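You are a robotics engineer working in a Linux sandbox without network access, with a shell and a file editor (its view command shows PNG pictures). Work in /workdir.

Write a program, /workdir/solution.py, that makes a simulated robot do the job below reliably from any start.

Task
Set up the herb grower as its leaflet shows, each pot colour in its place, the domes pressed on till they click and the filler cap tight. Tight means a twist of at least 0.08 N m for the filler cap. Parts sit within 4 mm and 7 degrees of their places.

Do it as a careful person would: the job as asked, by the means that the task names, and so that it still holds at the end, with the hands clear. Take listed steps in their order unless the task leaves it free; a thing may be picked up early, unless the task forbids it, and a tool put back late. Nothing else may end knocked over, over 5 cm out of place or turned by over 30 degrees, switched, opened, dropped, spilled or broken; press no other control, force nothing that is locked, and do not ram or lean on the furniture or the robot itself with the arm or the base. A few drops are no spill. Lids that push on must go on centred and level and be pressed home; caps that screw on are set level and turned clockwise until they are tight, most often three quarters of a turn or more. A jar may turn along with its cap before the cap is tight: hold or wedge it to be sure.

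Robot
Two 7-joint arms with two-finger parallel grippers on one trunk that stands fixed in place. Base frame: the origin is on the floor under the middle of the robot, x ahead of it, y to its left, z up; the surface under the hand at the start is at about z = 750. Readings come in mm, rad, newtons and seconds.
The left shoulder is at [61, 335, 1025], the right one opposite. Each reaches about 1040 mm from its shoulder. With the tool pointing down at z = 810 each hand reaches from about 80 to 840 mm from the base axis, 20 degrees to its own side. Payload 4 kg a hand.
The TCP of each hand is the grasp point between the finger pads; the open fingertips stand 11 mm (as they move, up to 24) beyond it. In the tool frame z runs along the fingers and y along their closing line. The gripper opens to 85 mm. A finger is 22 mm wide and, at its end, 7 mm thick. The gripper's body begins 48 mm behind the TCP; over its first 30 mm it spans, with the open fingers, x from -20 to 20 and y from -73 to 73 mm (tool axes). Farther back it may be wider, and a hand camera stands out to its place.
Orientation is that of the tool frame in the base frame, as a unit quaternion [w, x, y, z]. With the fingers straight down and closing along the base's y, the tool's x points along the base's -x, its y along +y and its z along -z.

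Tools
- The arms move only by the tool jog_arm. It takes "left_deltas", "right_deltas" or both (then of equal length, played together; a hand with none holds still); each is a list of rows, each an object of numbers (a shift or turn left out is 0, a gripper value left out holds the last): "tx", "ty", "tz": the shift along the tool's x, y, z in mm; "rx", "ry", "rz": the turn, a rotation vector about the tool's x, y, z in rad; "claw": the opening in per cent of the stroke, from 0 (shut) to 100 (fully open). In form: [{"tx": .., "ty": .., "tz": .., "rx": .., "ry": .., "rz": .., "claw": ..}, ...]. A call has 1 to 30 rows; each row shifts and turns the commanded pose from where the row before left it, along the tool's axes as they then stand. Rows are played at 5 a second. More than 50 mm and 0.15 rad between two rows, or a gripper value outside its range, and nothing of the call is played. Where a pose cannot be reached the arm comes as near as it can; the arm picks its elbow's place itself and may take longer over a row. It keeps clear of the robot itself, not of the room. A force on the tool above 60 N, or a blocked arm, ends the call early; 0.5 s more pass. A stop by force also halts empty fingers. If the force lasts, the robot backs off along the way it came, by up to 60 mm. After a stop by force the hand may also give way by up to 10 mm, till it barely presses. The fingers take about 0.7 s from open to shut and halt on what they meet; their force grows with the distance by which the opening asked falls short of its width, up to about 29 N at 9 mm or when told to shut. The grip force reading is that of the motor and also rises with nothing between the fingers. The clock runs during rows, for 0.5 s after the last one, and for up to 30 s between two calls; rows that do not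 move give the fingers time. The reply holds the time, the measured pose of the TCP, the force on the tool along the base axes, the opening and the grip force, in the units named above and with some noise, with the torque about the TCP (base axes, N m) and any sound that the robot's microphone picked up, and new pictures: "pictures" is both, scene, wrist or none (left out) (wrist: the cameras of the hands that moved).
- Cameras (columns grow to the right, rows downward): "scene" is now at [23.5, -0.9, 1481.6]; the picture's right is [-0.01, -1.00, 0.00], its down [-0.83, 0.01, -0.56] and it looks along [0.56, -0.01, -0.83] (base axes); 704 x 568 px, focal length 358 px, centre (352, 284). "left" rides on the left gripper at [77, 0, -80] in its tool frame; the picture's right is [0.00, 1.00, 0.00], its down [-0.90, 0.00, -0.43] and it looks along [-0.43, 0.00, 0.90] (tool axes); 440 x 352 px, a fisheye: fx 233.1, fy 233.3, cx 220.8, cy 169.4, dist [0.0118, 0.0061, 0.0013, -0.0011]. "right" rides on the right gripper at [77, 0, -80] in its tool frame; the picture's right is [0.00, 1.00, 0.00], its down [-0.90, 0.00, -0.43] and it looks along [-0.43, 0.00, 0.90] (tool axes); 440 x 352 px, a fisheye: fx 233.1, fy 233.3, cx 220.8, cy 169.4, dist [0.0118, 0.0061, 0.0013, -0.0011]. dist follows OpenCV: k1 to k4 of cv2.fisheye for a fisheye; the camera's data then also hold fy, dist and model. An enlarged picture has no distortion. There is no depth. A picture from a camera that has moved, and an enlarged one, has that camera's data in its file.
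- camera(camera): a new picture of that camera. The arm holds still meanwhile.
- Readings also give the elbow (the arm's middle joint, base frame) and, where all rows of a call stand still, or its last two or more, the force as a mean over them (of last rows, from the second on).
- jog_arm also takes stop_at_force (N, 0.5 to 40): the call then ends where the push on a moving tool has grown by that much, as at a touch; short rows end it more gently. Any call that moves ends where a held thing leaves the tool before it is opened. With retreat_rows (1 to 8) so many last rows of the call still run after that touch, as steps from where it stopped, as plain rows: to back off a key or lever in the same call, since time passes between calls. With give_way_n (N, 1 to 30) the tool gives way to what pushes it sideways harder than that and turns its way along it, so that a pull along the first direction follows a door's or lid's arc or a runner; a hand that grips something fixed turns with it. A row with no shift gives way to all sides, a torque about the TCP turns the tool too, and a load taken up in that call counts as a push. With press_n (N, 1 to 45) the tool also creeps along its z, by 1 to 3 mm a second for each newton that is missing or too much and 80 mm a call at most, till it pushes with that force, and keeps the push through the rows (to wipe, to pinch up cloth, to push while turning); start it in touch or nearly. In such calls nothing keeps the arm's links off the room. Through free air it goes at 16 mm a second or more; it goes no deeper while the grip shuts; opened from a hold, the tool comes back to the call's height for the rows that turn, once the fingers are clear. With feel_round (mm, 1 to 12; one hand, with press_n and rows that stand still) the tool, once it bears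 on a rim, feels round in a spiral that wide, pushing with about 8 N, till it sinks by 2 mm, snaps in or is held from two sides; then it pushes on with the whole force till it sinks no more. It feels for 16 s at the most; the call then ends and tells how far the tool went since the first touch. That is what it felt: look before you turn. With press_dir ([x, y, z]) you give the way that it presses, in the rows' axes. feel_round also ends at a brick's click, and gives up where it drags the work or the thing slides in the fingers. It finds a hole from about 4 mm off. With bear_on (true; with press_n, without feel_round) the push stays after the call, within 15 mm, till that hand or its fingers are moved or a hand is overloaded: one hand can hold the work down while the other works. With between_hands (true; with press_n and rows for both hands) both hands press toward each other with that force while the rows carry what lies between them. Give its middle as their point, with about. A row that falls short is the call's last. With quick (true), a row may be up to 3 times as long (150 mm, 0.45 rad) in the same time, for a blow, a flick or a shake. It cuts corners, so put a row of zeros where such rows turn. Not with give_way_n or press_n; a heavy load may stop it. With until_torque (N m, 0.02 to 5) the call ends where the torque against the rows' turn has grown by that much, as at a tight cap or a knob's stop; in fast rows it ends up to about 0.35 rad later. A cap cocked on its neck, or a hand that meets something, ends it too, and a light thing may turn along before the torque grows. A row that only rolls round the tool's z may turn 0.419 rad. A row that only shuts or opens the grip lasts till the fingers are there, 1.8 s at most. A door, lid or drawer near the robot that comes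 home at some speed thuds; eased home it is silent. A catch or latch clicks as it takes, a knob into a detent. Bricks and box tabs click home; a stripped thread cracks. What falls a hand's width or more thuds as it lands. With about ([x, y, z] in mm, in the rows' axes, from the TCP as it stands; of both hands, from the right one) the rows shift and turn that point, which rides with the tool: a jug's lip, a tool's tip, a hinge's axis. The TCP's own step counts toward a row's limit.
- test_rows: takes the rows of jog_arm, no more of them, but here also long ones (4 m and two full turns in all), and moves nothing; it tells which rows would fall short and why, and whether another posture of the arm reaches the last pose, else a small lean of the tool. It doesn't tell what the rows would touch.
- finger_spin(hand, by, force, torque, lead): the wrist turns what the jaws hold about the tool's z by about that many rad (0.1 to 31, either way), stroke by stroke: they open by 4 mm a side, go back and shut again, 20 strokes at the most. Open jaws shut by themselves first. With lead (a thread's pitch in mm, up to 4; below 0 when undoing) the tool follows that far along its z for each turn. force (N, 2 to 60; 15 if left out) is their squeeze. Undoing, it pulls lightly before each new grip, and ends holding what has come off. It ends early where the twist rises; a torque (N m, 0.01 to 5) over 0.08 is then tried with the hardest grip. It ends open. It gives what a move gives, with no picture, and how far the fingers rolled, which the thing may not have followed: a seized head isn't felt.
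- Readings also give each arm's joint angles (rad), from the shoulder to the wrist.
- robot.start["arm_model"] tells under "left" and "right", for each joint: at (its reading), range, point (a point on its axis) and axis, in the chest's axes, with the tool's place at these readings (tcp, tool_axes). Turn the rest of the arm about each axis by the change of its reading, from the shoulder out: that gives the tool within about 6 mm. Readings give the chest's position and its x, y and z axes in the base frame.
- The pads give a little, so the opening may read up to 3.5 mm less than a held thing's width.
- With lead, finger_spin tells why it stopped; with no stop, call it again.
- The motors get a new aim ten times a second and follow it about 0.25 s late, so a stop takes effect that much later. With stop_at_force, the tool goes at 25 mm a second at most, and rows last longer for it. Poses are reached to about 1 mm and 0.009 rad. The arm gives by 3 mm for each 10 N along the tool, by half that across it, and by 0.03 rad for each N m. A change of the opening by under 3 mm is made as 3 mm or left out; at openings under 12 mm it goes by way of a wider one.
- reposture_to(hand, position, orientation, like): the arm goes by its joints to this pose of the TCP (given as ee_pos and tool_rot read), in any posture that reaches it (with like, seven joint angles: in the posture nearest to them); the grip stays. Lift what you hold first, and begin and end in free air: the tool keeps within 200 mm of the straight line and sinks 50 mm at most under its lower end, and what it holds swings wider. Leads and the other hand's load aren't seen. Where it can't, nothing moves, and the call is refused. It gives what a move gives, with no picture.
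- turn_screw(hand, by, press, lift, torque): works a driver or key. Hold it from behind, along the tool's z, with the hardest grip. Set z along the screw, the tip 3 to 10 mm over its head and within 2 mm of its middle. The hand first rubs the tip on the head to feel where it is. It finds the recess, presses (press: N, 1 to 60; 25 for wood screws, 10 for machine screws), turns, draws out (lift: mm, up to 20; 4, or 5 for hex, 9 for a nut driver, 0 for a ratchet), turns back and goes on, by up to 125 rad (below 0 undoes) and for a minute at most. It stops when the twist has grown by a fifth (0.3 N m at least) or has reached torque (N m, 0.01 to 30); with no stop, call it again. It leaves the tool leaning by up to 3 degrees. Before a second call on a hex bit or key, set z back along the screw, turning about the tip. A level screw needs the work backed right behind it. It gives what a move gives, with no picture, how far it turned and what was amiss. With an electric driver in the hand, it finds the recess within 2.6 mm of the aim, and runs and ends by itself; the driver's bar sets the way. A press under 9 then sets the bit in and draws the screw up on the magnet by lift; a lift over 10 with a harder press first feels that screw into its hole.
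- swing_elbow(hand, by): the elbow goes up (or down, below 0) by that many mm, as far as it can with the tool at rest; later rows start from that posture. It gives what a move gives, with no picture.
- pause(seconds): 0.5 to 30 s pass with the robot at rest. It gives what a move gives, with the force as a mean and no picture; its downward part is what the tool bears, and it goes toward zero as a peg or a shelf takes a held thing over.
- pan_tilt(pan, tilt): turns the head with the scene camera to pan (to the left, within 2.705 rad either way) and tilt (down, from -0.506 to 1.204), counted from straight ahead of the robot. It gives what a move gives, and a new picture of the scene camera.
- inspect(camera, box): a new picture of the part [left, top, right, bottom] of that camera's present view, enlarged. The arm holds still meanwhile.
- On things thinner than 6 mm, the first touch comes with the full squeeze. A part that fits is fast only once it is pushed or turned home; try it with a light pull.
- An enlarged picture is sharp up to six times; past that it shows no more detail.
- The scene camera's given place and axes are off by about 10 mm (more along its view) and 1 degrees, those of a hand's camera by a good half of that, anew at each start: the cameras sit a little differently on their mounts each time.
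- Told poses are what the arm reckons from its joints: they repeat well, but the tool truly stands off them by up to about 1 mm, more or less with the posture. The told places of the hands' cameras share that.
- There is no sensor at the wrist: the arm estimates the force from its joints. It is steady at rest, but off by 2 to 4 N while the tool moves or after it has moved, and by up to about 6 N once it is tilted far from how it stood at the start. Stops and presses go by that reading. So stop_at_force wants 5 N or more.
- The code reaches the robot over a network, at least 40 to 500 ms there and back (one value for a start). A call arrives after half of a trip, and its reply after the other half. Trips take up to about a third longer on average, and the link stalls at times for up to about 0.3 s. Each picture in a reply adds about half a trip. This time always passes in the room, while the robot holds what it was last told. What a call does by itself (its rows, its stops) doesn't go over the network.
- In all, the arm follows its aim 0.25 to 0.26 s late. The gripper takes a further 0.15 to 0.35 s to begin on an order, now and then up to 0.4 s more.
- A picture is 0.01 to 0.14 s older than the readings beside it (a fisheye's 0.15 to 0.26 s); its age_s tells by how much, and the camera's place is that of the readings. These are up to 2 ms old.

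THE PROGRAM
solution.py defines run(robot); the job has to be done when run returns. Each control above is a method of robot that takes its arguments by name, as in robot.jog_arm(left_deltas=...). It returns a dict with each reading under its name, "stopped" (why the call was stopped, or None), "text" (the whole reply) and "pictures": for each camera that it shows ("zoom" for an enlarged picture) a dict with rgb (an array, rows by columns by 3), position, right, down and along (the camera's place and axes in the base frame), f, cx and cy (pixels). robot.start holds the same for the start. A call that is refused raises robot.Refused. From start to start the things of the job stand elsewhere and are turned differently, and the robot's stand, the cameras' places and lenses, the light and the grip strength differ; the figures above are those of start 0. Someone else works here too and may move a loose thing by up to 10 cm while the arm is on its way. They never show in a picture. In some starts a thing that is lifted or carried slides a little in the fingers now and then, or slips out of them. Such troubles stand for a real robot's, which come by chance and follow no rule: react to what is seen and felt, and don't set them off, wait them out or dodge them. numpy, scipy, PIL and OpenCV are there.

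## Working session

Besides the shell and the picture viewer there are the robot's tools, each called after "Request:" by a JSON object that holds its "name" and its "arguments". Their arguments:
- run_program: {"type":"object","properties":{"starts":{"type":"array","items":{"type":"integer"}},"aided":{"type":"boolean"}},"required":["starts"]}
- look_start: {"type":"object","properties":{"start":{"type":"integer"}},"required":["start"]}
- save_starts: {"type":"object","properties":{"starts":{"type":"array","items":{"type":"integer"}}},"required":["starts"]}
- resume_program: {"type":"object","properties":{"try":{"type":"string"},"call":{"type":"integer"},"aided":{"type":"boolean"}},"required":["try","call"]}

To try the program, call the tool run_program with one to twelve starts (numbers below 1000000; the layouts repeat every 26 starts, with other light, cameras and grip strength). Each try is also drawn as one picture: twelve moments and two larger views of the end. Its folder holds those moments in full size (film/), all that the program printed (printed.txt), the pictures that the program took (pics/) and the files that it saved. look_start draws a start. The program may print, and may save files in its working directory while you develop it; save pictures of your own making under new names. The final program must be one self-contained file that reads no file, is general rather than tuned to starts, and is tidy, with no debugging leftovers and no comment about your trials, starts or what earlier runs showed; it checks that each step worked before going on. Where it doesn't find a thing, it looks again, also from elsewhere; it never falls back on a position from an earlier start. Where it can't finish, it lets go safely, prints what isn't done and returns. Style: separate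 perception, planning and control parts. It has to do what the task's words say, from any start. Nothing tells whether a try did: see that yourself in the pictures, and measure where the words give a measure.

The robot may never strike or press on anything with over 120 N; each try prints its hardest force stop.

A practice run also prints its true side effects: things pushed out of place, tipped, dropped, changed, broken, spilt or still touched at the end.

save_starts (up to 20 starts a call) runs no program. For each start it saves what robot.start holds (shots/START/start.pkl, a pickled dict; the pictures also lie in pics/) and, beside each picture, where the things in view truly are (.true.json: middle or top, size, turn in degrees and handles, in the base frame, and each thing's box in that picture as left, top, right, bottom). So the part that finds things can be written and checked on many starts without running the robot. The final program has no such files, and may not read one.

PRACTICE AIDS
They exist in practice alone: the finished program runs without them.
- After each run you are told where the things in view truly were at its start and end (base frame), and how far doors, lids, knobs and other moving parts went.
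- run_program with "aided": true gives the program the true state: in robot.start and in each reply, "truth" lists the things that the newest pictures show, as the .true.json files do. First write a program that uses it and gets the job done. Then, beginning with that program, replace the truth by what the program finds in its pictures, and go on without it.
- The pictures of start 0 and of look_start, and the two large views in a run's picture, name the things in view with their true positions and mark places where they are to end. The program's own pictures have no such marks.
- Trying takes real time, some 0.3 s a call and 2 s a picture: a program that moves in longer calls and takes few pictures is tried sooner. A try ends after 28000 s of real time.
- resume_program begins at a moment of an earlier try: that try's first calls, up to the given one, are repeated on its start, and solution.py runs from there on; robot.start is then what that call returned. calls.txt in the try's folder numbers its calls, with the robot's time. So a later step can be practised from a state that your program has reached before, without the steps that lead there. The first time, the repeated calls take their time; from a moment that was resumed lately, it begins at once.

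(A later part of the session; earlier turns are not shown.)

```bash
cd /workdir; sed -n 1,330p dev/p2*.py
```

```text
# ======================================================================================
# Perception
# ======================================================================================

def disc(radius):
    size = 2 * max(1, int(round(radius))) + 1
    return cv2.getStructuringElement(cv2.MORPH_ELLIPSE, (size, size))


def log_colour(rgb):
    """Brightness, red over green and blue over green, as logarithms."""
    value = np.log(cv2.GaussianBlur(rgb.astype(np.float32), (0, 0), 0.8) + 6)
    return np.stack([value.mean(-1), value[..., 0] - value[..., 1], value[..., 2] - value[..., 1]], -1)


def wood_colour(rgb):
    """The log colour of the table top in a wide picture: the reference for that camera's colours."""
    colour = log_colour(rgb).reshape(-1, 3)
    light, red, blue = colour.T
    return np.median(colour[(light > 4.2) & (abs(red - 0.07) < 0.15) & (blue > -0.6) & (blue < -0.13)], axis=0)


def fill(mask, pixels, value=1):
    """Paints the convex hull of some pixels."""
    hull = cv2.convexHull(np.round(np.clip(pixels, -1e4, 1e4) * 16).astype(np.int32))
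    cv2.fillConvexPoly(mask, hull, value, cv2.LINE_8, 4)


def sample(image, pixels):
    pixels = pixels.astype(np.float32)
    return cv2.remap(image, pixels[..., 0], pixels[..., 1], cv2.INTER_LINEAR, borderMode=cv2.BORDER_REPLICATE)


class Camera:
    """What has been learnt about one camera: its colour cast and how it sits off its told place."""

    def __init__(self, name, rgb):
        self.name = name
        self.wood = wood_colour(rgb)
        self.mount = np.zeros(6)


class View:
    """A picture without distortion, with the place that it was taken from."""

    def __init__(self, picture, camera, fingers):
        u, _, v = np.linalg.svd(np.array([picture['right'], picture['down'], picture['along']]).T)
        self.told = Pose(picture['position'], u @ v)
        self.camera = camera
        self.f = picture['f']
        self.centre = np.array([picture['cx'], picture['cy']]) - 0.5
        self.rgb = cv2.GaussianBlur(picture['rgb'].astype(np.float32), (0, 0), 0.6)
        self.colour = log_colour(picture['rgb']) - camera.wood
        self.shape = self.rgb.shape[:2]
        self.fingers = fingers                  # solids of the hand that stand in the view
        self._likeness = {}

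    @property
    def blind(self):
        return self.cover(self.fingers, self.f / 90)

    def eye(self, mount=None):
        mount = self.camera.mount if mount is None else mount
        return self.told @ Pose(mount[:3], turn(mount[3:]))

    def project(self, points, mount=None):
        local = self.eye(mount).inverse()(points)
        return local[..., :2] / np.maximum(local[..., 2:], 5) * self.f + self.centre

    def unproject(self, pixel, z):
        eye = self.eye()
        ray = eye.R @ np.r_[(np.asarray(pixel) - self.centre) / self.f, 1]
        return eye.p + ray * (z - eye.p[2]) / min(ray[2], -1e-3)

    def scale(self, point):
        """Pixels per mm at a point."""
        return self.f / max(20.0, self.eye().inverse()(point)[2])

    @property
    def table_scale(self):
        return self.scale(self.unproject(np.array(self.shape[::-1]) / 2, TABLE + 25))

    def holds(self, pixels, margin=0):
        return np.all((pixels >= margin) & (pixels <= np.array(self.shape[::-1]) - 1 - margin), axis=-1)

    def cover(self, solids, grow=0):
        """The mask of the pixels that some solids cover."""
        mask = np.zeros(self.shape, np.uint8)
        for solid in solids:
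            fill(mask, self.project(solid))
        return (cv2.dilate(mask, disc(grow)) if grow else mask) > 0

    def shows(self, points, covers=()):
        """Which points are in the picture, behind neither the fingers nor any of some things."""
        eye, pixels = self.eye(), self.project(points)
        shown = self.holds(pixels, 4) & (eye.inverse()(points)[:, 2] > 20)
        shown[shown] = ~self.blind[tuple(np.round(pixels[shown]).astype(int).T[::-1])]
        for cover in covers:
            rays = unit(points[shown] - eye.p)
            if np.any(np.linalg.norm(np.cross(rays, cover.middle - eye.p), axis=1) < 0.8 * cover.kind.size):
                shown[shown] = ~cover.hides(eye.p, points[shown])
        return shown

    def likeness(self, colour):
        """For each pixel, from 0 to 1, how much it looks like this colour."""
        if colour not in self._likeness:
            self._likeness[colour] = self._compute_likeness(colour).astype(np.float32)
        return self._likeness[colour]

    def _compute_likeness(self, colour):
        light, red, blue = np.moveaxis(self.colour, -1, 0)
        plain = ramp(red, 0.1, 0.05) * ramp(red, -0.3, -0.2) * ramp(blue, 0.55, 0.42)
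        if colour == 'green':
            return ramp(red, -0.18, -0.32) * ramp(blue, 0.35, 0.2)
        if colour == 'yellow':
            return ramp(blue, -0.2, -0.4) * ramp(red, -0.15, -0.05) * ramp(red, 0.42, 0.3)
        if colour == 'purple':
            return ramp(blue, 0.45, 0.65) * ramp(red, 0.02, 0.14)
        if colour == 'orange':
            return ramp(red, 0.28, 0.42) * ramp(blue + 0.4 * red, 0.02, -0.1)
        if colour == 'red':
            return ramp(red, 0.35, 0.6) * ramp(blue + 0.4 * red, -0.05, 0.1) * ramp(blue, 0.55, 0.4)
        if colour == 'brown':
            peat = (ramp(red, 0.04, 0.09) * ramp(red, 0.45, 0.33) * ramp(light, -0.05, -0.25)
                    * ramp(blue, -0.42, -0.28) * ramp(blue, 0.3, 0.18))
            sprout = np.maximum(ramp(red + blue, -0.08, -0.16), ramp(light, -0.6, -0.75) * ramp(blue, 0.1, 0.05))
            near_peat = cv2.dilate(cv2.erode(peat, disc(1)), disc(7 * self.table_scale))
            return np.maximum(peat, sprout * ramp(red, 0.14, 0.1) * near_peat)
        if colour == 'dark':
            return plain * ramp(blue, 0.08, 0.16) * ramp(light, -0.25, -0.45)
        if colour == 'grey':
            return plain * ramp(blue, 0.11, 0.18) * ramp(light, -0.5, -0.3)
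        if colour == 'wood':
            return (ramp(red, -0.13, -0.08) * ramp(red, 0.4, 0.3) * ramp(light + ramp(red, 0.1, 0.2), -0.75, -0.6)
                    * ramp(blue, -0.3, -0.2) * ramp(blue - 0.1 * ramp(light, -0.1, 0.1) - 0.3 * np.maximum(red, 0), 0.08, 0.05))
        return plain * ramp(light, -0.7, -0.45) * ramp(self._narrow(blue), 0.04, 0.12)

    def _narrow(self, channel):
        """What stands out of a channel over no more than a dome's width: not glare, nor large grey things."""
        radius = 26 * self.table_scale
        step = max(1, int(radius / 8))
        small = cv2.resize(np.maximum(channel, -0.02), None, fx=1 / step, fy=1 / step, interpolation=cv2.INTER_AREA)
        broad = cv2.morphologyEx(small, cv2.MORPH_OPEN, disc(radius / step))
        return channel - cv2.resize(broad, self.shape[::-1])


# ---- Fitting a shape to the edges in pictures ----------------------------------------------

def contour(view, pose, solid, spacing=4.0):
    """Points of a convex solid along its outline in a view, with the outward directions in the picture."""
    pixels = view.project(pose(solid))
    order = cv2.convexHull(pixels.astype(np.float32), returnPoints=False)[:, 0]
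    start, end = order, np.roll(order, -1)
    sides = pixels[end] - pixels[start]
    lengths = np.linalg.norm(sides, axis=1) + 1e-9
    ends = np.cumsum(lengths)
    along = np.linspace(0, ends[-1], int(np.clip(ends[-1] / spacing, 16, 240)), endpoint=False)
    side = np.searchsorted(ends, along, 'right')
    share = 1 - (ends[side] - along) / lengths[side]
    points = solid[start[side]] + share[:, None] * (solid[end[side]] - solid[start[side]])
    normals = unit(sides[side][:, ::-1] * (1, -1))
    normals *= np.sign(np.sum(normals * (view.project(pose(points)) - pixels[order].mean(0)), axis=1))[:, None]
    return points, normals


def depth_inside(pixels, corners):
    """How many pixels deep some pixels lie inside the convex hull of the corners."""
    hull = cv2.convexHull(corners.astype(np.float32))
    return np.array([cv2.pointPolygonTest(hull, (float(u), float(v)), True) for u, v in pixels])


def outline(view, kind, pose):
    """The points of a part that make edges from a view's standpoint, with their outward directions."""
    found = []
    for index, mark in enumerate(kind.marks):
        points, normals = contour(view, pose, mark)
        pixels = view.project(pose(points))
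        flat = np.ptp(mark[:, 2]) == 0
        covers = kind.solids[index + 1:len(kind.marks)] if flat else kind.marks[:index] + kind.marks[index + 1:]
        keep = np.ones(len(points), bool)
        for cover in covers:
            keep &= depth_inside(pixels, view.project(pose(cover))) < -1
        found.append((points[keep], normals[keep]))
    for upper, lower in kind.holes:
        for edge, other in [(upper, lower)] if upper is lower else [(upper, lower), (lower, upper)]:
            points, normals = contour(view, pose, edge)
            keep = depth_inside(view.project(pose(points)), view.project(pose(other))) > -0.05
            found.append((points[keep], -normals[keep]))
    for ring in kind.rings if view.scale(pose.p) > 3 else ():
        points, normals = contour(view, pose, ring)
        keep = np.sum(points[:, :2] * (pose.inverse()(view.eye().p) - points)[:, :2], axis=1) > 0
        found.append((points[keep], normals[keep]))
    return [np.vstack(column) for column in zip(*found)]


def share_shown(view, thing, covers=()):
    """The share of a part's outline that is in sight in a view."""
    if view.eye().inverse()(thing.middle)[2] < 30 or not view.holds(view.project(thing.middle), -300):
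        return 0.0
    return view.shows(thing.pose(outline(view, thing.kind, thing.pose)[0]), covers).mean()


class Edges:
    """The edges found in one view near where a part's outline is expected."""

    def __init__(self, view, kind, pose, covers, reach):
        self.view = view
        points, normals = outline(view, kind, pose)
        shown = view.shows(pose(points), covers)
        points, normals = points[shown], normals[shown]
        self.expected = len(points)
        if not self.expected:
            self.points, self.normals, self.pixels = points, normals, normals
            return
        pixels = view.project(pose(points))
        span = int(np.ceil(2 * reach))
        steps = np.arange(-span - 5, span + 6) / 2
        lines = pixels[:, None] + normals[:, None] * steps[None, :, None]
        slope = np.gradient(sample(view.rgb, lines), 0.5, axis=1)
        if kind.shading:
            strength = np.maximum(0, -kind.shading * slope[..., 2 if kind.shading > 0 else 1])
            weight = 1
        elif kind.rings and view.scale(pose.p) > 3:
            strength, weight = np.linalg.norm(slope, axis=-1), 1
        else:
            strength = np.linalg.norm(slope, axis=-1) / np.sqrt(3)
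            like = sample(view.likeness(kind.colour), lines)
            weight = (0.1 + np.roll(like, 4, axis=1)) * (1 - 0.8 * np.roll(like, -4, axis=1))
        peak = (strength >= np.roll(strength, 1, axis=1)) & (strength >= np.roll(strength, -1, axis=1))
        merit = (np.sqrt(strength) * weight * peak * np.exp(-0.5 * (steps / reach) ** 2))[:, 5:-5]
        rows, best = np.arange(len(points)), merit.argmax(1) + 5
        before, at, after = (strength[rows, best + shift] for shift in (-1, 0, 1))
        offset = steps[best] + 0.25 * (before - after) / np.minimum(before - 2 * at + after, -1e-6)
        keep = (merit.max(1) > 0) & (at > 2.0)
        self.points, self.normals = points[keep], normals[keep]
        self.pixels = (pixels + normals * offset[:, None])[keep]

    def misses(self, pose, mount=None):
        """How far, in pixels, the outline at this pose lies off the found edges."""
        return np.sum((self.view.project(pose(self.points), mount) - self.pixels) * self.normals, axis=1)


def robust_solve(misses, start, sigma, tolerance):
    """The parameters that best remove the misses, disregarding outliers, held near zero by their sigmas."""
    x = start.copy()
    for _ in range(4):
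        now = misses(x)
        slopes = np.array([(misses(x + step) - now) / 0.01 for step in np.diag(sigma * 0.01)]).T
        weighted = slopes.T * (0.5 / (1 + (now / tolerance) ** 2) ** 2)
        x -= sigma * np.linalg.solve(weighted @ slopes + np.eye(len(x)), weighted @ now + x / sigma)
    return x


def agreement(edges, pose):
    """The share of the expected outline that has an edge right on it."""
    hits = sum(np.sum(abs(e.misses(pose)) < max(1.0, 0.35 * e.view.scale(pose.p))) for e in edges)
    return hits / max(20, sum(e.expected for e in edges))


def fit(views, thing, sigma, reach=5.0, axes=np.eye(3), pivot=None, covers=()):
    """The pose at which a part's outline lies on the edges in some views, and how well it does.

    `sigma` tells how far the part may be off along and about the axes; `covers` are things that may hide it.
    """
    sigma = np.maximum(np.array(sigma, float), 1e-5)
    pivot = thing.middle if pivot is None else pivot

    def posed(x):
        return thing.pose.moved(np.r_[axes @ x[:3], axes @ x[3:]], pivot)

    x = np.zeros(6)
    for share in (1, 0.6, 0.3, 0.15, 0.1):
        reaches = [max(2.0, share * reach * view.scale(thing.middle)) for view in views]
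        edges = [Edges(view, thing.kind, posed(x), covers, r) for view, r in zip(views, reaches)]
        x = robust_solve(lambda x: np.concatenate([e.misses(posed(x)) for e in edges]), x, sigma, max(reaches) / 2.5)
    return posed(x), agreement(edges, posed(x))


def scan(view, thing, twists, pivot, step):
    """For each twist about a pivot, how much of a part's outline it puts within about `step` mm of edges."""
    points, normals = outline(view, thing.kind, thing.pose)
    points, normals = (rows[::len(points) // 200 + 1] for rows in (thing.pose(points), normals))
    blur = max(1.0, 0.5 * step * view.scale(thing.middle))
    image = np.log(cv2.GaussianBlur(view.rgb, (0, 0), blur) + 20)
    across, down = (cv2.Sobel(image, cv2.CV_32F, *order, ksize=1) * blur for order in ((1, 0), (0, 1)))
    tensor = np.dstack([(across * across).sum(-1), 2 * (across * down).sum(-1), (down * down).sum(-1)])
    weights = np.c_[normals[:, 0] ** 2, normals.prod(1), normals[:, 1] ** 2]
    like, unknown = view.likeness(thing.kind.colour), view.blind.astype(np.float32)
    scores = []
    for batch in np.array_split(twists, len(twists) // 2000 + 1):
        turns = Rotation.from_rotvec(batch[:, 3:]).as_matrix()
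        pixels = view.project((points - pivot) @ turns.transpose(0, 2, 1) + pivot + batch[:, None, :3])
        tensors = sample(tensor, pixels)
        score = (np.sum(tensors * weights, axis=-1) / (tensors[..., 0] + tensors[..., 2] + 0.03 ** 2)) ** 2
        if not thing.kind.rings:
            score += 0.5 * (sample(like, pixels - 2.5 * blur * normals) - sample(like, pixels + 2.5 * blur * normals))
        scores.append(np.where(view.holds(pixels) & (sample(unknown, pixels) < 0.5), score, 0.3).mean(1))
    return np.concatenate(scores)


def fit_held(view, load, grip, axes, gap, slid=False):
    """The pose of a part between the fingers, and how well it fits.

    The axes are those at the time of the grasp: level across the fingers, along their closing line, and up.
    A part can be off along the first; one that has slid also along the last and about the second.
    """
    pivot, kind = load.pose(grip.point), load.kind
    if kind.is_round:
        kind = kind.squeezed(load.pose.R.T @ axes[:, 1], min(1, (gap + 0.8) / grip.width))
    thing = Thing(kind, load.pose)
    lever = np.linalg.norm(kind.points - grip.point, axis=1).max()
    for step, counts in ((1.2, (7, 8, 10)), (0.5, (4, 4, 4))) if slid else ((0.5, (8, 0, 0)),):
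        steps = box(*(np.arange(-count, count + 1) * step for count in counts))
        twists = np.c_[steps[:, :2] @ axes[:, [0, 2]].T, np.outer(steps[:, 2] / lever, axes[:, 1])]
        scores = scan(view, thing, twists, pivot, step) - 0.006 * np.linalg.norm(steps, axis=1)
        thing.pose = thing.pose.moved(twists[scores.argmax()], pivot)
    sigma = (1, 0.3, 1, 0.005, 0.02, 0.005) if slid else (1, 0.3, 0.08, 0.003, 0.003, 0.005)
    return fit([view], thing, sigma, 1.0, axes, pivot)


def fit_resting(views, thing, reach=5.0, covers=(), height=0.0):
    """Fits a part that can only slide and turn on its support."""
    spins = 0 if thing.kind.is_round and abs(thing.pose.R[2, 2]) > 0.9 else 0.1
    return fit(views, thing, (reach, reach, height, 0, 0, spins), reach, covers=covers)


# ---- Finding parts by colour and silhouette ------------------------------------------------
```

```bash
cd /workdir; sed -n 330,600p dev/p2*.py
```

```text
class Finder:
    """Matches the silhouettes of one kind of part to the patches of its colour in one view."""

    def __init__(self, view, kind, floor, covers):
        self.view, self.kind, self.floor = view, kind, floor
        scale = view.table_scale
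        self.shrink = min(1.0, (100 if kind.size > 100 else 36) / (kind.size * scale))
        self.scale = scale * self.shrink
        self.border = int(kind.size * self.scale) + 8
        like = view.likeness(kind.colour)
        if kind.size < 100:
            like = cv2.morphologyEx(like, cv2.MORPH_CLOSE, disc(2.5 * scale))
        self.like = self._shrunk(like, 0)
        self.known = self._shrunk((~(view.blind | view.cover(covers, 2))).astype(np.float32), 0)
        self.like *= self.known

    def _shrunk(self, image, outside):
        small = cv2.resize(image, None, fx=self.shrink, fy=self.shrink, interpolation=cv2.INTER_AREA)
        return cv2.copyMakeBorder(small, *[self.border] * 4, cv2.BORDER_CONSTANT, value=outside)

    def _project(self, points):
        return (self.view.project(points) + 0.5) * self.shrink - 0.5 + self.border

    def _unproject(self, pixel, z):
        return self.view.unproject((pixel - self.border + 0.5) / self.shrink - 0.5, z)

    def _silhouette(self, pose):
        """The part's mask, and the pixel at which that mask begins."""
        marks = [self._project(pose(mark)) for mark in self.kind.marks]
        corner = np.floor(np.vstack(marks).min(0)).astype(int) - 5
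        size = np.minimum(np.ceil(np.vstack(marks).max(0)).astype(int) + 6 - corner, 400)
        mask = np.zeros(size[::-1], np.uint8)
        for mark in marks:
            fill(mask, mark - corner)
        for upper, _ in self.kind.holes:
            fill(mask, self._project(pose(upper)) - corner, 0)
        return mask, corner

    def _match(self, pose, reach):
        """Slides the silhouette by up to `reach` pixels; gives the best score and the pose there."""
        mask, corner = self._silhouette(pose)
        low = np.maximum(corner - reach, 0)
        high = np.minimum(corner + mask.shape[::-1] + reach, self.like.shape[::-1])
        if np.any(high - low < mask.shape[::-1]) or not mask.any():
            return 0.0, pose
        window = np.s_[low[1]:high[1], low[0]:high[0]]
        like, unknown = self.like[window], 1 - self.known[window]
        inner = mask.astype(np.float32)
        ring = cv2.dilate(inner, disc(4)) - inner
        scores = (cv2.matchTemplate(like + 0.5 * unknown, inner / inner.sum(), cv2.TM_CCORR)
                  - cv2.matchTemplate(like + 0.1 * unknown, ring / ring.sum(), cv2.TM_CCORR))
        _, score, _, at = cv2.minMaxLoc(scores)
        middle = pose(np.vstack(self.kind.marks).mean(0))
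        return score, pose.shifted(self._unproject(self._project(middle) + low + at - corner, middle[2]) - middle)

    def _candidates(self, pixel, attitude):
        steps = 1 if self.kind.is_round and abs(attitude[2, 2]) > 0.9 else 24 if self.kind.is_round else 90
        for yaw in np.arange(steps) * 2 * np.pi / steps:
            pose = resting(self.kind, attitude, yaw, (0, 0), self.floor)
            middle = pose(np.vstack(self.kind.marks).mean(0))
            yield pose.shifted(self._unproject(pixel, middle[2]) - middle)

    def _best(self, pixel, reach):
        best = (0.0, None)
        for rank, attitude in enumerate(self.kind.rests):
            _, pose = max((self._match(pose, reach) for pose in self._candidates(pixel, attitude)), key=lambda m: m[0])
            score, pose = self._match(pose, 3)
            best = max(best, (score - 0.03 * bool(rank), pose), key=lambda m: m[0])
            if best[0] > 0.85:
                break
        return best

    def find(self):
        """The parts of this kind that the view shows."""
        things = []
        count, labels, stats, _ = cv2.connectedComponentsWithStats((self.like > 0.5).astype(np.uint8))
        for label in range(1, count):
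            for _ in range(3):
                pixels = np.argwhere((labels == label) & (self.like > 0.5))[:, ::-1]
                if len(pixels) < 20:
                    break
                area = self._silhouette(next(self._candidates(pixels.mean(0), self.kind.rests[0])))[0].sum()
                if not 0.3 < len(pixels) / max(area, 1) < 5:
                    break
                reach = int(max(5, np.ptp(pixels, axis=0).max() * (0.2 if len(pixels) < 1.3 * area else 0.5)))
                score, pose = self._best(pixels.mean(0), reach)
                if score < 0.45:
                    break
                things.append(Thing(self.kind, pose, score))
                used = np.zeros(self.like.shape, np.uint8)
                for mark in self.kind.marks:
                    fill(used, self._project(pose(mark)))
                used = cv2.dilate(used, disc(1)) > 0
                self.like[used], self.known[used] = 0, 0
        return things


def colour_match(view, thing, covers):
    """How much more a part's silhouette has of the part's colour than the ring around it."""
    inner = view.cover([thing.pose(mark) for mark in thing.kind.marks])
    inner &= ~view.cover([thing.pose(upper) for upper, _ in thing.kind.holes])
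    ring = view.cover(thing.solids(), 6 * view.scale(thing.middle)) & ~view.cover(thing.solids(), 1)
    clear = ~view.blind & ~view.cover([solid for cover in covers for solid in cover.solids()])
    like = view.likeness(thing.kind.colour)
    inside, around = (like[mask & clear].sum() / max(10, np.sum(mask & clear)) for mask in (inner, ring))
    return inside - 0.7 * around


# ---- The tank, and the cameras' mounts as measured on it --------------------------------------

def find_tank(view, near, reach, yaws):
    """The tank within `reach` of a place, by the thin light line of its rim; None if it doesn't show.

    Its rim is sought at several heights, since the camera may be nearer or farther than it is told to be.
    """
    cell, best = 1.5, (0.2, None)
    steps = np.arange(-reach - 150, reach + 150, cell)
    xs, ys = np.meshgrid(near[0] + steps, near[1] + steps)
    for floor in TABLE + np.arange(-21, 22, 7 if reach < 100 else 14):
        pixels = view.project(np.stack([xs, ys, np.full_like(xs, floor + TANK_RIM)], -1))
        light = sample(np.log(view.rgb[..., 2] + 6), pixels)
        line = ramp(cv2.morphologyEx(light, cv2.MORPH_TOPHAT, disc(4)), 0.02, 0.12) * view.holds(pixels)
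        line = cv2.GaussianBlur((line * sample(view.likeness('grey'), pixels)).astype(np.float32), (0, 0), 1.2)
        for yaw in yaws:
            template = np.zeros((200, 200), np.float32)
            corners = flat_pose(0, 0, 0, yaw)(plate((-73.2, 73.2), (-118.2, 118.2), 0))[[0, 1, 3, 2], :2] / cell + 100
            cv2.polylines(template, [np.round(corners).astype(np.int32)], True, 1.0)
            _, score, _, at = cv2.minMaxLoc(cv2.matchTemplate(line, template / template.sum(), cv2.TM_CCORR))
            if score > best[0]:
                best = (score, Thing(TANK, flat_pose(xs[0, at[0] + 100], ys[at[1] + 100, 0], floor, yaw), score))
    return best[1]


def calibrate(views, tank):
    """Solves for the tank's pose and for the mounts of the cameras of some views; gives the views that bear it out."""
    edges = []
    for view in views:
        seen = find_tank(view, tank.middle, 40, bearing(tank.pose.R[:, 0]) + np.arange(-3, 3.1, 1.5) * DEG)
        if seen:
            pose, quality = fit([view], seen, (5, 5, 10, 0.015, 0.015, 0.02), 5.0)
            if quality > 0.75:
                edges.append(Edges(view, TANK, pose, (), 2.0))
    cameras = list({e.view.camera.name: e.view.camera for e in edges}.values())
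    sigma = np.r_[30, 30, 0.3, 0.05, np.tile([5, 5, 8, 0.012, 0.012, 0.012], len(cameras))]

    def posed(x):
        return tank.pose.moved(np.r_[x[:3], 0, 0, x[3]], tank.pose.p)

    def misses(x):
        return np.concatenate([e.misses(posed(x), x[4:].reshape(-1, 6)[cameras.index(e.view.camera)]) for e in edges])

    tank.pose.p[2] = TABLE
    if edges:
        x = np.zeros(len(sigma))
        for tolerance in (100, 10, 3, 1):
            x = robust_solve(misses, x, sigma, tolerance)
        tank.pose = posed(x)
        for camera, mount in zip(cameras, x[4:].reshape(-1, 6)):
            camera.mount = mount
    return [e.view for e in edges if np.median(abs(e.misses(tank.pose))) < e.view.scale(tank.middle)]


# ---- What is on the table ------------------------------------------------------------------

CELL, MAP_CORNER, MAP_SHAPE = 2.0, np.array([100.0, -900.0]), (520, 900)
TALLEST = 330.0                                 # the height taken for what no view sees past


def overlap(a, b):
    """Whether two things would have to share the same room."""
    if RACK in (a.kind, b.kind) and (a.kind.is_round or b.kind.is_round):
        return False
    if length(a.middle - b.middle) > 0.7 * (a.kind.size + b.kind.size):
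        return False
    return any(other.depth_of(np.vstack([thing.pose(thing.kind.skin)] + [s.mean(0) for s in thing.solids()])).max() > 2.2
               for thing, other in ((a, b), (b, a)))


def paint(things, grow=0):
    """A map of the table with the height of some things."""
    heights = np.full(MAP_SHAPE, TABLE, np.float32)
    solids = [solid for thing in things for solid in thing.solids()]
    for solid in sorted(solids, key=lambda solid: solid[:, 2].max()):
        fill(heights, (solid[:, :2] - MAP_CORNER)[:, ::-1] / CELL, float(solid[:, 2].max()))
    return cv2.dilate(heights, disc(grow / CELL)) if grow else heights


class Bench:
    """What is known of the table: the grower so far, the loose parts, and the heights of all else."""

    def __init__(self, tank):
        self.tank = tank
        self.built = [tank]
        self.loose = []
        self.clutter = np.full(MAP_SHAPE, TABLE, np.float32)

    def things(self, but=None):
        return [thing for thing in self.built + self.loose if thing is not but]

    def parts(self, kind):
        """The loose parts of a kind; of more sightings than the kit has parts, the surest ones."""
        left = kind.count - sum(thing.kind is kind for thing in self.built)
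        return sorted((thing for thing in self.loose if thing.kind is kind), key=lambda thing: -thing.score)[:left]

    def floor(self, thing):
        """The height of what a thing stands on."""
        for rack in self.parts(RACK):
            if thing.kind.is_round and rack.depth_of(np.r_[thing.middle[:2], TABLE + RACK_PLATE / 2]) > 0:
                return TABLE + RACK_PLATE
        return TABLE

    def _judge(self, views, thing):
        """Fits a thing anew to the views that show it well, and scores it; None if there are none."""
        views = [view for view in views if share_shown(view, thing, self.built) > 0.7]
        if not views:
            return None
        thing = Thing(thing.kind, thing.pose.shifted(Z * (self.floor(thing) - thing.bottom)))
        thing.pose, edges = fit_resting(views, thing, 5.0, self.built)
        colour = np.mean([colour_match(view, thing, self.built) for view in views])
        thing.score = (edges + colour) / 2 - 0.06 * (abs(thing.pose.R[2] - thing.kind.rests[0][2]).max() > 0.3)
        return thing

    def _recheck(self, views, thing):
        """A known thing as some views show it now; a glimpse at the border only tells that it is still there."""
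        seen = self._judge(views, thing)
        central = any(view.holds(view.project(thing.middle), 0.2 * view.shape[0]) for view in views)
        return seen if seen and (central or seen.score < 0.4) else thing

    def notice(self, views):
        """Brings the loose things up to date with what some views show."""
        covers = [solid for thing in self.built for solid in thing.solids()]
        for kind in KINDS:
            if sum(thing.kind is kind for thing in self.built) == kind.count:
                continue
            sightings = [self._recheck(views, thing) for thing in self.loose if thing.kind is kind]
            for view in views:
                for thing in Finder(view, kind, TABLE, covers).find():
                    if not any(other.score > 0.7 and length(thing.middle - other.middle) < 8 for other in sightings):
                        sightings += filter(None, [self._judge(views, thing)])
            others = [thing for thing in self.loose if thing.kind is not kind]
            self.loose = []
            for thing in sorted(others + sightings, key=lambda thing: -thing.score):
                if thing.score > 0.5 and thing.middle[0] > 260 and not any(overlap(thing, other) for other in self.things()):
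                    self.loose.append(thing)
        self.clutter[paint(self.sure_things(), 12) > TABLE] = TABLE

    def sure_things(self):
        return self.built + [thing for kind in KINDS for thing in self.parts(kind)]

    def carve(self, views):
        """Maps the unknown things: they stand where no view sees the table, as high as no view sees past them."""
        known = [solid for thing in self.sure_things() for solid in thing.solids()]
        cells = np.stack(np.meshgrid(*(np.arange(1, n, 2) for n in MAP_SHAPE), indexing='ij'), -1) * CELL + MAP_CORNER
        heights, seen = np.full(cells.shape[:2], TALLEST, np.float32), np.zeros(cells.shape[:2], bool)
        for view in views:
            other = ~((view.likeness('wood') > 0.4) | view.cover(known, 5))
            other = cv2.morphologyEx(other.astype(np.uint8), cv2.MORPH_OPEN, disc(2))
            other = cv2.morphologyEx(other, cv2.MORPH_CLOSE, disc(10)).astype(np.float32)
            blind = view.blind.astype(np.float32)
            for height in (0, 160, 200, 240, 280):
                pixels = view.project(np.dstack([cells, np.full(heights.shape, TABLE + max(height, 4))]))
                shown = view.holds(pixels) & (sample(blind, pixels) < 0.5)
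                heights[shown & (sample(other, pixels) < 0.5) & (heights > height)] = height
                seen |= shown & (height == 0)
        table = np.zeros(heights.shape, np.uint8)
        fill(table, np.argwhere(cv2.erode((heights == 0).astype(np.uint8), disc(4)))[:, ::-1])
        heights[~(seen & (table > 0)) & (cells[..., 0] < self.tank.middle[0] + 200)] = 0
        heights = cv2.morphologyEx(heights, cv2.MORPH_OPEN, disc(1))
        self.clutter = TABLE + cv2.resize(heights, MAP_SHAPE[::-1], interpolation=cv2.INTER_NEAREST)
```

```bash
cd /workdir; cat dev/p3*.py
```

```text
# ======================================================================================
# Planning
# ======================================================================================

SHOULDER = np.array([60.0, 330.0, 1025.0])      # the left one; the right arm is the left one's mirror image
UPPER_ARM, FOREARM, WRIST_TO_TCP = 420.8, 314.4, 309.5
JOINT_LIMITS = np.array([3.05, 2.2, 3.05, 2.53, 3.05, 2.04, 3.05])
DOWN = np.diag([1.0, -1.0, -1.0])
TILTS = np.arange(-60, 61, 5) * DEG


def pointing(yaw, tilt=0.0):
    """A tool orientation with the camera toward `yaw`, and the fingers swung from straight down toward it."""
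    return turn(Z * yaw) @ turn(-Y * tilt) @ DOWN


def posture(side, pose):
    """The joint angles for a tool pose with the elbow up and a little out, and the wrist's place from the shoulder."""
    mirror = np.array([1, side, 1])
    R = pose.R * mirror * mirror[:, None]
    wrist = pose.p * mirror - WRIST_TO_TCP * R[:, 2] - SHOULDER
    span, line = min(length(wrist), UPPER_ARM + FOREARM - 1), unit(wrist)
    along = (span ** 2 + UPPER_ARM ** 2 - FOREARM ** 2) / (2 * span)
    up = turn(-line * 20 * DEG) @ unit(Z - line * line[2])
    elbow = line * along + up * np.sqrt(max(0.0, UPPER_ARM ** 2 - along ** 2))
    q1, q2 = -bearing(elbow), angle_between(elbow, Z)
    upper = turn(-Z * q1) @ turn(Y * q2)
    forearm = upper.T @ (line * span - elbow)
    q3, q4 = bearing(forearm), angle_between(forearm, Z)
    rest = (upper @ turn(Z * q3) @ turn(Y * q4)).T @ R @ np.diag([-1, -1, 1])
    return np.array([q1, q2, q3, q4, bearing(rest[:, 2]), angle_between(rest[:, 2], Z),
                     np.arctan2(rest[2, 1], -rest[2, 0])]), wrist


def strain(side, pose):
    """How awkward a tool pose is for an arm; infinite out of its reach."""
    joints, wrist = posture(side, pose)
    span, spare = length(wrist), (JOINT_LIMITS - abs(joints))[[1, 3, 5, 6]]
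    if span > 712 or spare.min() < 0.08 or wrist[0] < 90:
        return np.inf
    return float(1.5 * ramp(span, 660, 712) + ramp(spare, 0.5, 0.08).sum() + ramp(wrist[0], 220, 90)
                 + 0.6 * ramp(abs(joints[4]), 1.2, 2.4) + 0.6 * ramp(joints[5], 0.5, 0.1)
                 + 0.1 * abs(joints[6]) + ramp(-wrist[1], 200, 700))


class Relief:
    """The heights of what the hand has to keep clear of."""

    def __init__(self, bench, but=None):
        self._things = paint(bench.things(but))
        self._all = np.maximum(self._things, bench.clutter)
        self._grown = {}

    def depth(self, points, margin, clutter=True):
        """How far some points have to rise to be above all that is within `margin` of them sideways."""
        if (margin, clutter) not in self._grown:
            self._grown[margin, clutter] = cv2.dilate(self._all if clutter else self._things, disc(margin / CELL))
        cells = np.clip(np.round((points[:, :2] - MAP_CORNER) / CELL).astype(int), 0, np.array(MAP_SHAPE) - 1)
        return float((self._grown[margin, clutter][cells[:, 0], cells[:, 1]] - points[:, 2]).max())

    def crowding(self, points):
        """The cost of the hand's being this near to things; infinite where it would touch a known one."""
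        if self.depth(points, 2, clutter=False) > 0:
            return np.inf
        return float(sum(weight * ramp(self.depth(points, margin), 0, 6) for margin, weight in ((2, 6), (6, 2), (14, 0.7))))


# ---- Grasps ----------------------------------------------------------------------------

def grasps(thing):
    """The tool poses at which a part can be taken where it lies, each with its grip."""
    axis = thing.pose.R[:, 2]
    for grip in thing.kind.grips:
        point = thing.pose(grip.point)
        if grip.axis is None and abs(axis[2]) > 0.99:
            yaws = np.arange(0, 360, 15) * DEG
        else:
            closing = np.cross(axis, Z) if grip.axis is None else thing.pose.R @ grip.axis
            yaws = bearing(closing) + np.array([-np.pi, np.pi]) / 2
        lowest = max(point[2] - grip.depth, thing.bottom + 1.5)
        for yaw in yaws:
            for tilt in TILTS:
                R = pointing(yaw, tilt)
                tip = point + 10 * R[:, 2]
                tip[2] = lowest + 11 * abs(np.sin(tilt))
                yield grip, Pose(tip - tip_reach(grip.width) * R[:, 2], R)


def sight_cost(tool, kind, tip):
    """The cost of a held part's tip being hard to see: behind the fingers, out of the picture, or seen end on."""
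    eye = tool @ CAMERA
    _, down, ahead = eye.inverse()(tip)
    below = np.arctan2(down, ahead)
    return float(6 * ramp(below, 18 * DEG, 28 * DEG) + 4 * ramp(-below, 26 * DEG, 40 * DEG)
                 + (kind.height / 110) ** 4 * ramp(angle_between(eye.p - tip, Z), 20 * DEG, 8 * DEG))


def lean(tool):
    return angle_between(tool.R[:, 2], -Z)


def spin(side, tool):
    """How far the hand is turned about its fingers from having its camera on the side away from the shoulder."""
    camera = turn_onto(tool.R[:, 2], -Z) @ tool.R[:, 0]
    return wrap(bearing(camera) - bearing(tool.p - SHOULDER * (1, side, 1)))


class Plan:
    """How one hand takes a part and brings it to a seat."""

    def __init__(self, side, grip, pick, gap, seat, symmetry, drop, cost):
        self.side, self.grip, self.pick, self.seat = side, grip, pick, seat
        self.gap = gap                          # the opening on the way down to the part
        self.symmetry = symmetry                # which of the part's equivalent poses it ends in
        self.drop = drop                        # how far above its seat it is let go
        self.cost = cost


RELEASE = 11.0                                  # how much wider than a part the fingers open to leave it


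def plan_picks(thing, relief, sides):
    """The ways to take a part, as (cost, side, grip, tool pose, opening), the best first."""
    picks = []
    for grip, tool in grasps(thing):
        strains = {side: strain(side, tool) for side in sides}
        if min(strains.values()) == np.inf:
            continue
        gaps = [min(STROKE, grip.width + spare) for spare in (26, 12)]
        crowding, gap = min((relief.crowding(tool(hand_skin(gap, grip.width))) + extra, gap)
                            for gap, extra in zip(gaps, (0, 0.4)))
        for side in sides:
            if crowding + strains[side] < np.inf:
                cost = (strains[side] + strain(side, tool.shifted(Z * 90))) / 2 + crowding
                off_middle = abs(tool.R[:, 0] @ (thing.pose(grip.point) - thing.middle))
                picks.append((cost + 1.2 * lean(tool) + off_middle / 60, side, grip, tool, gap))
    return sorted((pick for pick in picks if pick[0] < np.inf), key=lambda pick: pick[0])


def placing_cost(side, grip, tool, seat, relief):
    """The cost of bringing a part to its seat with the tool ending thus, and the height to let it go at."""
    hover = tool.shifted(Z * (seat.entry + 25))
    cost = (strain(side, tool) + strain(side, hover)) / 2
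    if cost == np.inf or seat.push and (not grip.firm or seat.kind is CAP and lean(tool) > 3 * DEG):
        return np.inf, 0.0
    points = tool(hand_skin(grip.width + RELEASE, grip.width))
    drop = max(0.0, relief.depth(points, 2, clutter=False) + (1.5 if seat.drop else 0.01))
    if drop > seat.drop + 0.5:
        return np.inf, 0.0
    if seat.carrier:
        cost += sight_cost(tool, seat.kind, seat.pose.p)
    return cost + relief.crowding(points + Z * drop) + 0.03 * drop, drop


def plan_move(thing, seat, picks, relief):
    """The best of some picks from which a part can be brought to a seat; None if there is none."""
    best, placings = None, {}
    for pick_cost, side, grip, pick, gap in picks:
        if best and pick_cost >= best.cost:
            break
        hold = thing.pose.inverse() @ pick
        for symmetry in thing.kind.symmetries:
            tool = seat.pose @ symmetry @ hold
            if lean(tool) > 66 * DEG:
                continue
            key = (side, grip, tuple(np.round(tool.p)), tuple(np.round(tool.R, 1).flat))
            if key not in placings:
                placings[key] = placing_cost(side, grip, tool, seat, relief)
            cost, drop = placings[key]
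            cost += pick_cost + 0.6 * lean(tool) + 0.1 * abs(spin(side, tool) - spin(side, pick))
            if cost < (best.cost if best else np.inf):
                best = Plan(side, grip, pick, gap, seat, symmetry, drop, cost)
    return best


def free_spots(thing, relief, middle_y):
    """Roomy poses on the near part of the table to put a part down in, the handiest first."""
    kind, spots = thing.kind, []
    for yaw in [0.0] if kind.is_round else np.arange(0, 360, 30) * DEG:
        for x in np.arange(380, 701, 40):
            for y in np.arange(-400, 401, 40) + middle_y:
                pose = resting(kind, kind.rests[0], yaw, (x, y), TABLE)
                points = pose(kind.skin) * (1, 1, 0) + Z * (TABLE + 1)
                if points[:, 0].min() > 340 and abs(points[:, 1] - middle_y).max() < 440 and relief.depth(points, 14) < 0:
                    spots.append((length(thing.middle[:2] - (x, y)) + 250 * (relief.depth(points, 40) > 0), pose))
    return [pose for _, pose in sorted(spots, key=lambda spot: spot[0])]


def plan_detour(thing, seat, picks, relief, middle_y):
    """The best way to put a part down where a second grasp can bring it to its seat: its total cost, and its plan."""
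    best, tried = (np.inf, None), []
    for pose in free_spots(thing, relief, middle_y):
        if any(length(pose.p - other.p) < 110 and np.allclose(pose.R, other.R) for other in tried):
            continue
        tried.append(pose)
        first = plan_move(thing, Seat(thing.kind, None, pose), picks, relief)
        moved = Thing(thing.kind, pose)
        second = first and plan_move(moved, seat, plan_picks(moved, relief, (1, -1)), relief)
        if second and first.cost / 2 + second.cost + 1 < best[0]:
            best = (first.cost / 2 + second.cost + 1, first)
        if best[0] < 3 + len(tried) * (0.7 if thing.kind.is_round else 0.1) or len(tried) > 70:
            break
    return best


def plan_part(thing, seat, bench, put_down_before, sides=(1, -1)):
    """A plan that brings a part to its seat, or else to a spot from where it can be; None if there is none."""
    picks = plan_picks(thing, Relief(bench), sides)
    relief = Relief(bench, but=thing)
    direct = plan_move(thing, seat, picks, relief)
    if not picks or direct and (direct.cost < 4.5 or put_down_before):
        return direct
    cost, detour = plan_detour(thing, seat, picks, relief, bench.tank.middle[1])
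    return direct if direct and direct.cost < cost else detour


# ---- Routes ----------------------------------------------------------------------------

def turned_between(side, start, goal, share):
    """The orientation part way between two tool poses, such that the wrist never turns the wrong way round."""
    swings = [turn_onto(-Z, pose.R[:, 2]) for pose in (start, goal)]
    yaws = [spin(side, pose) + bearing(pose.p - SHOULDER * (1, side, 1)) for pose in (start, goal)]
    swing = turn((1 - share) * turn_vector(swings[0]) + share * turn_vector(swings[1]))
    return swing @ pointing((1 - share) * yaws[0] + share * yaws[1])


def track(side, start, goal, vias):
    """Tool poses from start to goal by way of some places; the tool turns on the longest leg."""
    corners = [start.p[:2], *vias, goal.p[:2]]
    legs = [length(b - a) for a, b in zip(corners, corners[1:])]
    turning = abs(spin(side, goal) - spin(side, start)) + angle_between(start.R[:, 2], goal.R[:, 2])
    poses, longest = [start], int(np.argmax(legs))
    for index, (a, b) in enumerate(zip(corners, corners[1:])):
        steps = int(np.ceil(max(legs[index] / 20, turning / 0.15 if index == longest else 0, 0.1)))
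        for share in np.arange(1, steps + 1) / steps:
            R = turned_between(side, start, goal, share if index == longest else float(index > longest))
            poses.append(Pose((*(a + share * (b - a)), 0), R))
    return poses


def plan_route(side, start, goal, points, relief):
    """Tool poses that lead up, across and down, with the points of the hand and its load clear of everything."""
    routes = []
    for limit in (np.inf, 680, 560):
        vias = [np.array([limit, end.p[1]]) for end in (start, goal) if end.p[0] > limit + 20]
        if limit < np.inf and not vias:
            continue
        poses = track(side, start, goal, vias)
        height = 20 + max(pose.p[2] + relief.depth(pose(points), 14, clutter=min(
            length((pose.p - end.p)[:2]) for end in (start, goal)) > 30) for pose in poses)
        heights = np.linspace(max(start.p[2], height), max(goal.p[2], height), len(poses))
        poses = [Pose((*pose.p[:2], z), pose.R) for pose, z in zip(poses, heights)]
        cost = heights.mean() + 3 * len(poses) + 100 * sum(strain(side, pose) == np.inf for pose in poses)
        routes.append((cost, poses + [goal]))
    return min(routes, key=lambda route: route[0])[1]


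def hover_pose(goal, load, seat):
    """A tool pose over a seat, drawn back from the camera's side until the seat shows past the held part."""
    mouth = seat.pose.p + lathe([(20, seat.entry)], sides=12)
    back = -unit(goal.R[:, 0] * (1, 1, 0))
    for shift in (0, 15, 30, 45):
        by = Z * (seat.entry + 25) + back * shift
        if Thing(load.kind, load.pose.shifted(by)).hides((goal.shifted(by) @ CAMERA).p, mouth).mean() < 0.45:
            return goal.shifted(by)
    return goal.shifted(Z * (seat.entry + 25))


def viewpoint(R, point, distance):
    """The tool pose of this orientation whose camera has a point straight ahead at this distance."""
    return Pose(point - R @ CAMERA((0, 0, distance)), R)


def plan_view(side, point, wanted, distance, bench):
    """A safe tool pose in reach from which a point is in plain sight, in an orientation near the wanted one."""
    relief, options = Relief(bench), []
    ring = point + lathe([(12, -8), (12, 12)], sides=6)
    covers = [thing for thing in bench.things() if 30 < length(thing.middle - point) < 200 and thing.top > point[2]]
    for R in [wanted] + [pointing(yaw * DEG, tilt * DEG) for yaw in range(0, 360, 30) for tilt in (0, 12, 25, 40, 55)]:
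        pose = viewpoint(R, point, distance)
        rise = max(0.0, relief.depth(pose(hand_skin(STROKE, STROKE)), 14) + 20)
        pose = pose.shifted(Z * rise)
        cost = strain(side, pose) + length(turn_vector(R @ wanted.T)) + rise / 40
        if cost < np.inf:
            eye = (pose @ CAMERA).p
            hidden = np.any([thing.hides(eye, ring) for thing in covers] + [np.zeros(len(ring))], axis=0).mean()
            options.append((cost + 6 * hidden + 3 * ramp(angle_between(eye - point, Z), 35 * DEG, 70 * DEG), pose))
    return min(options, key=lambda option: option[0], default=(0, None))[1]
```

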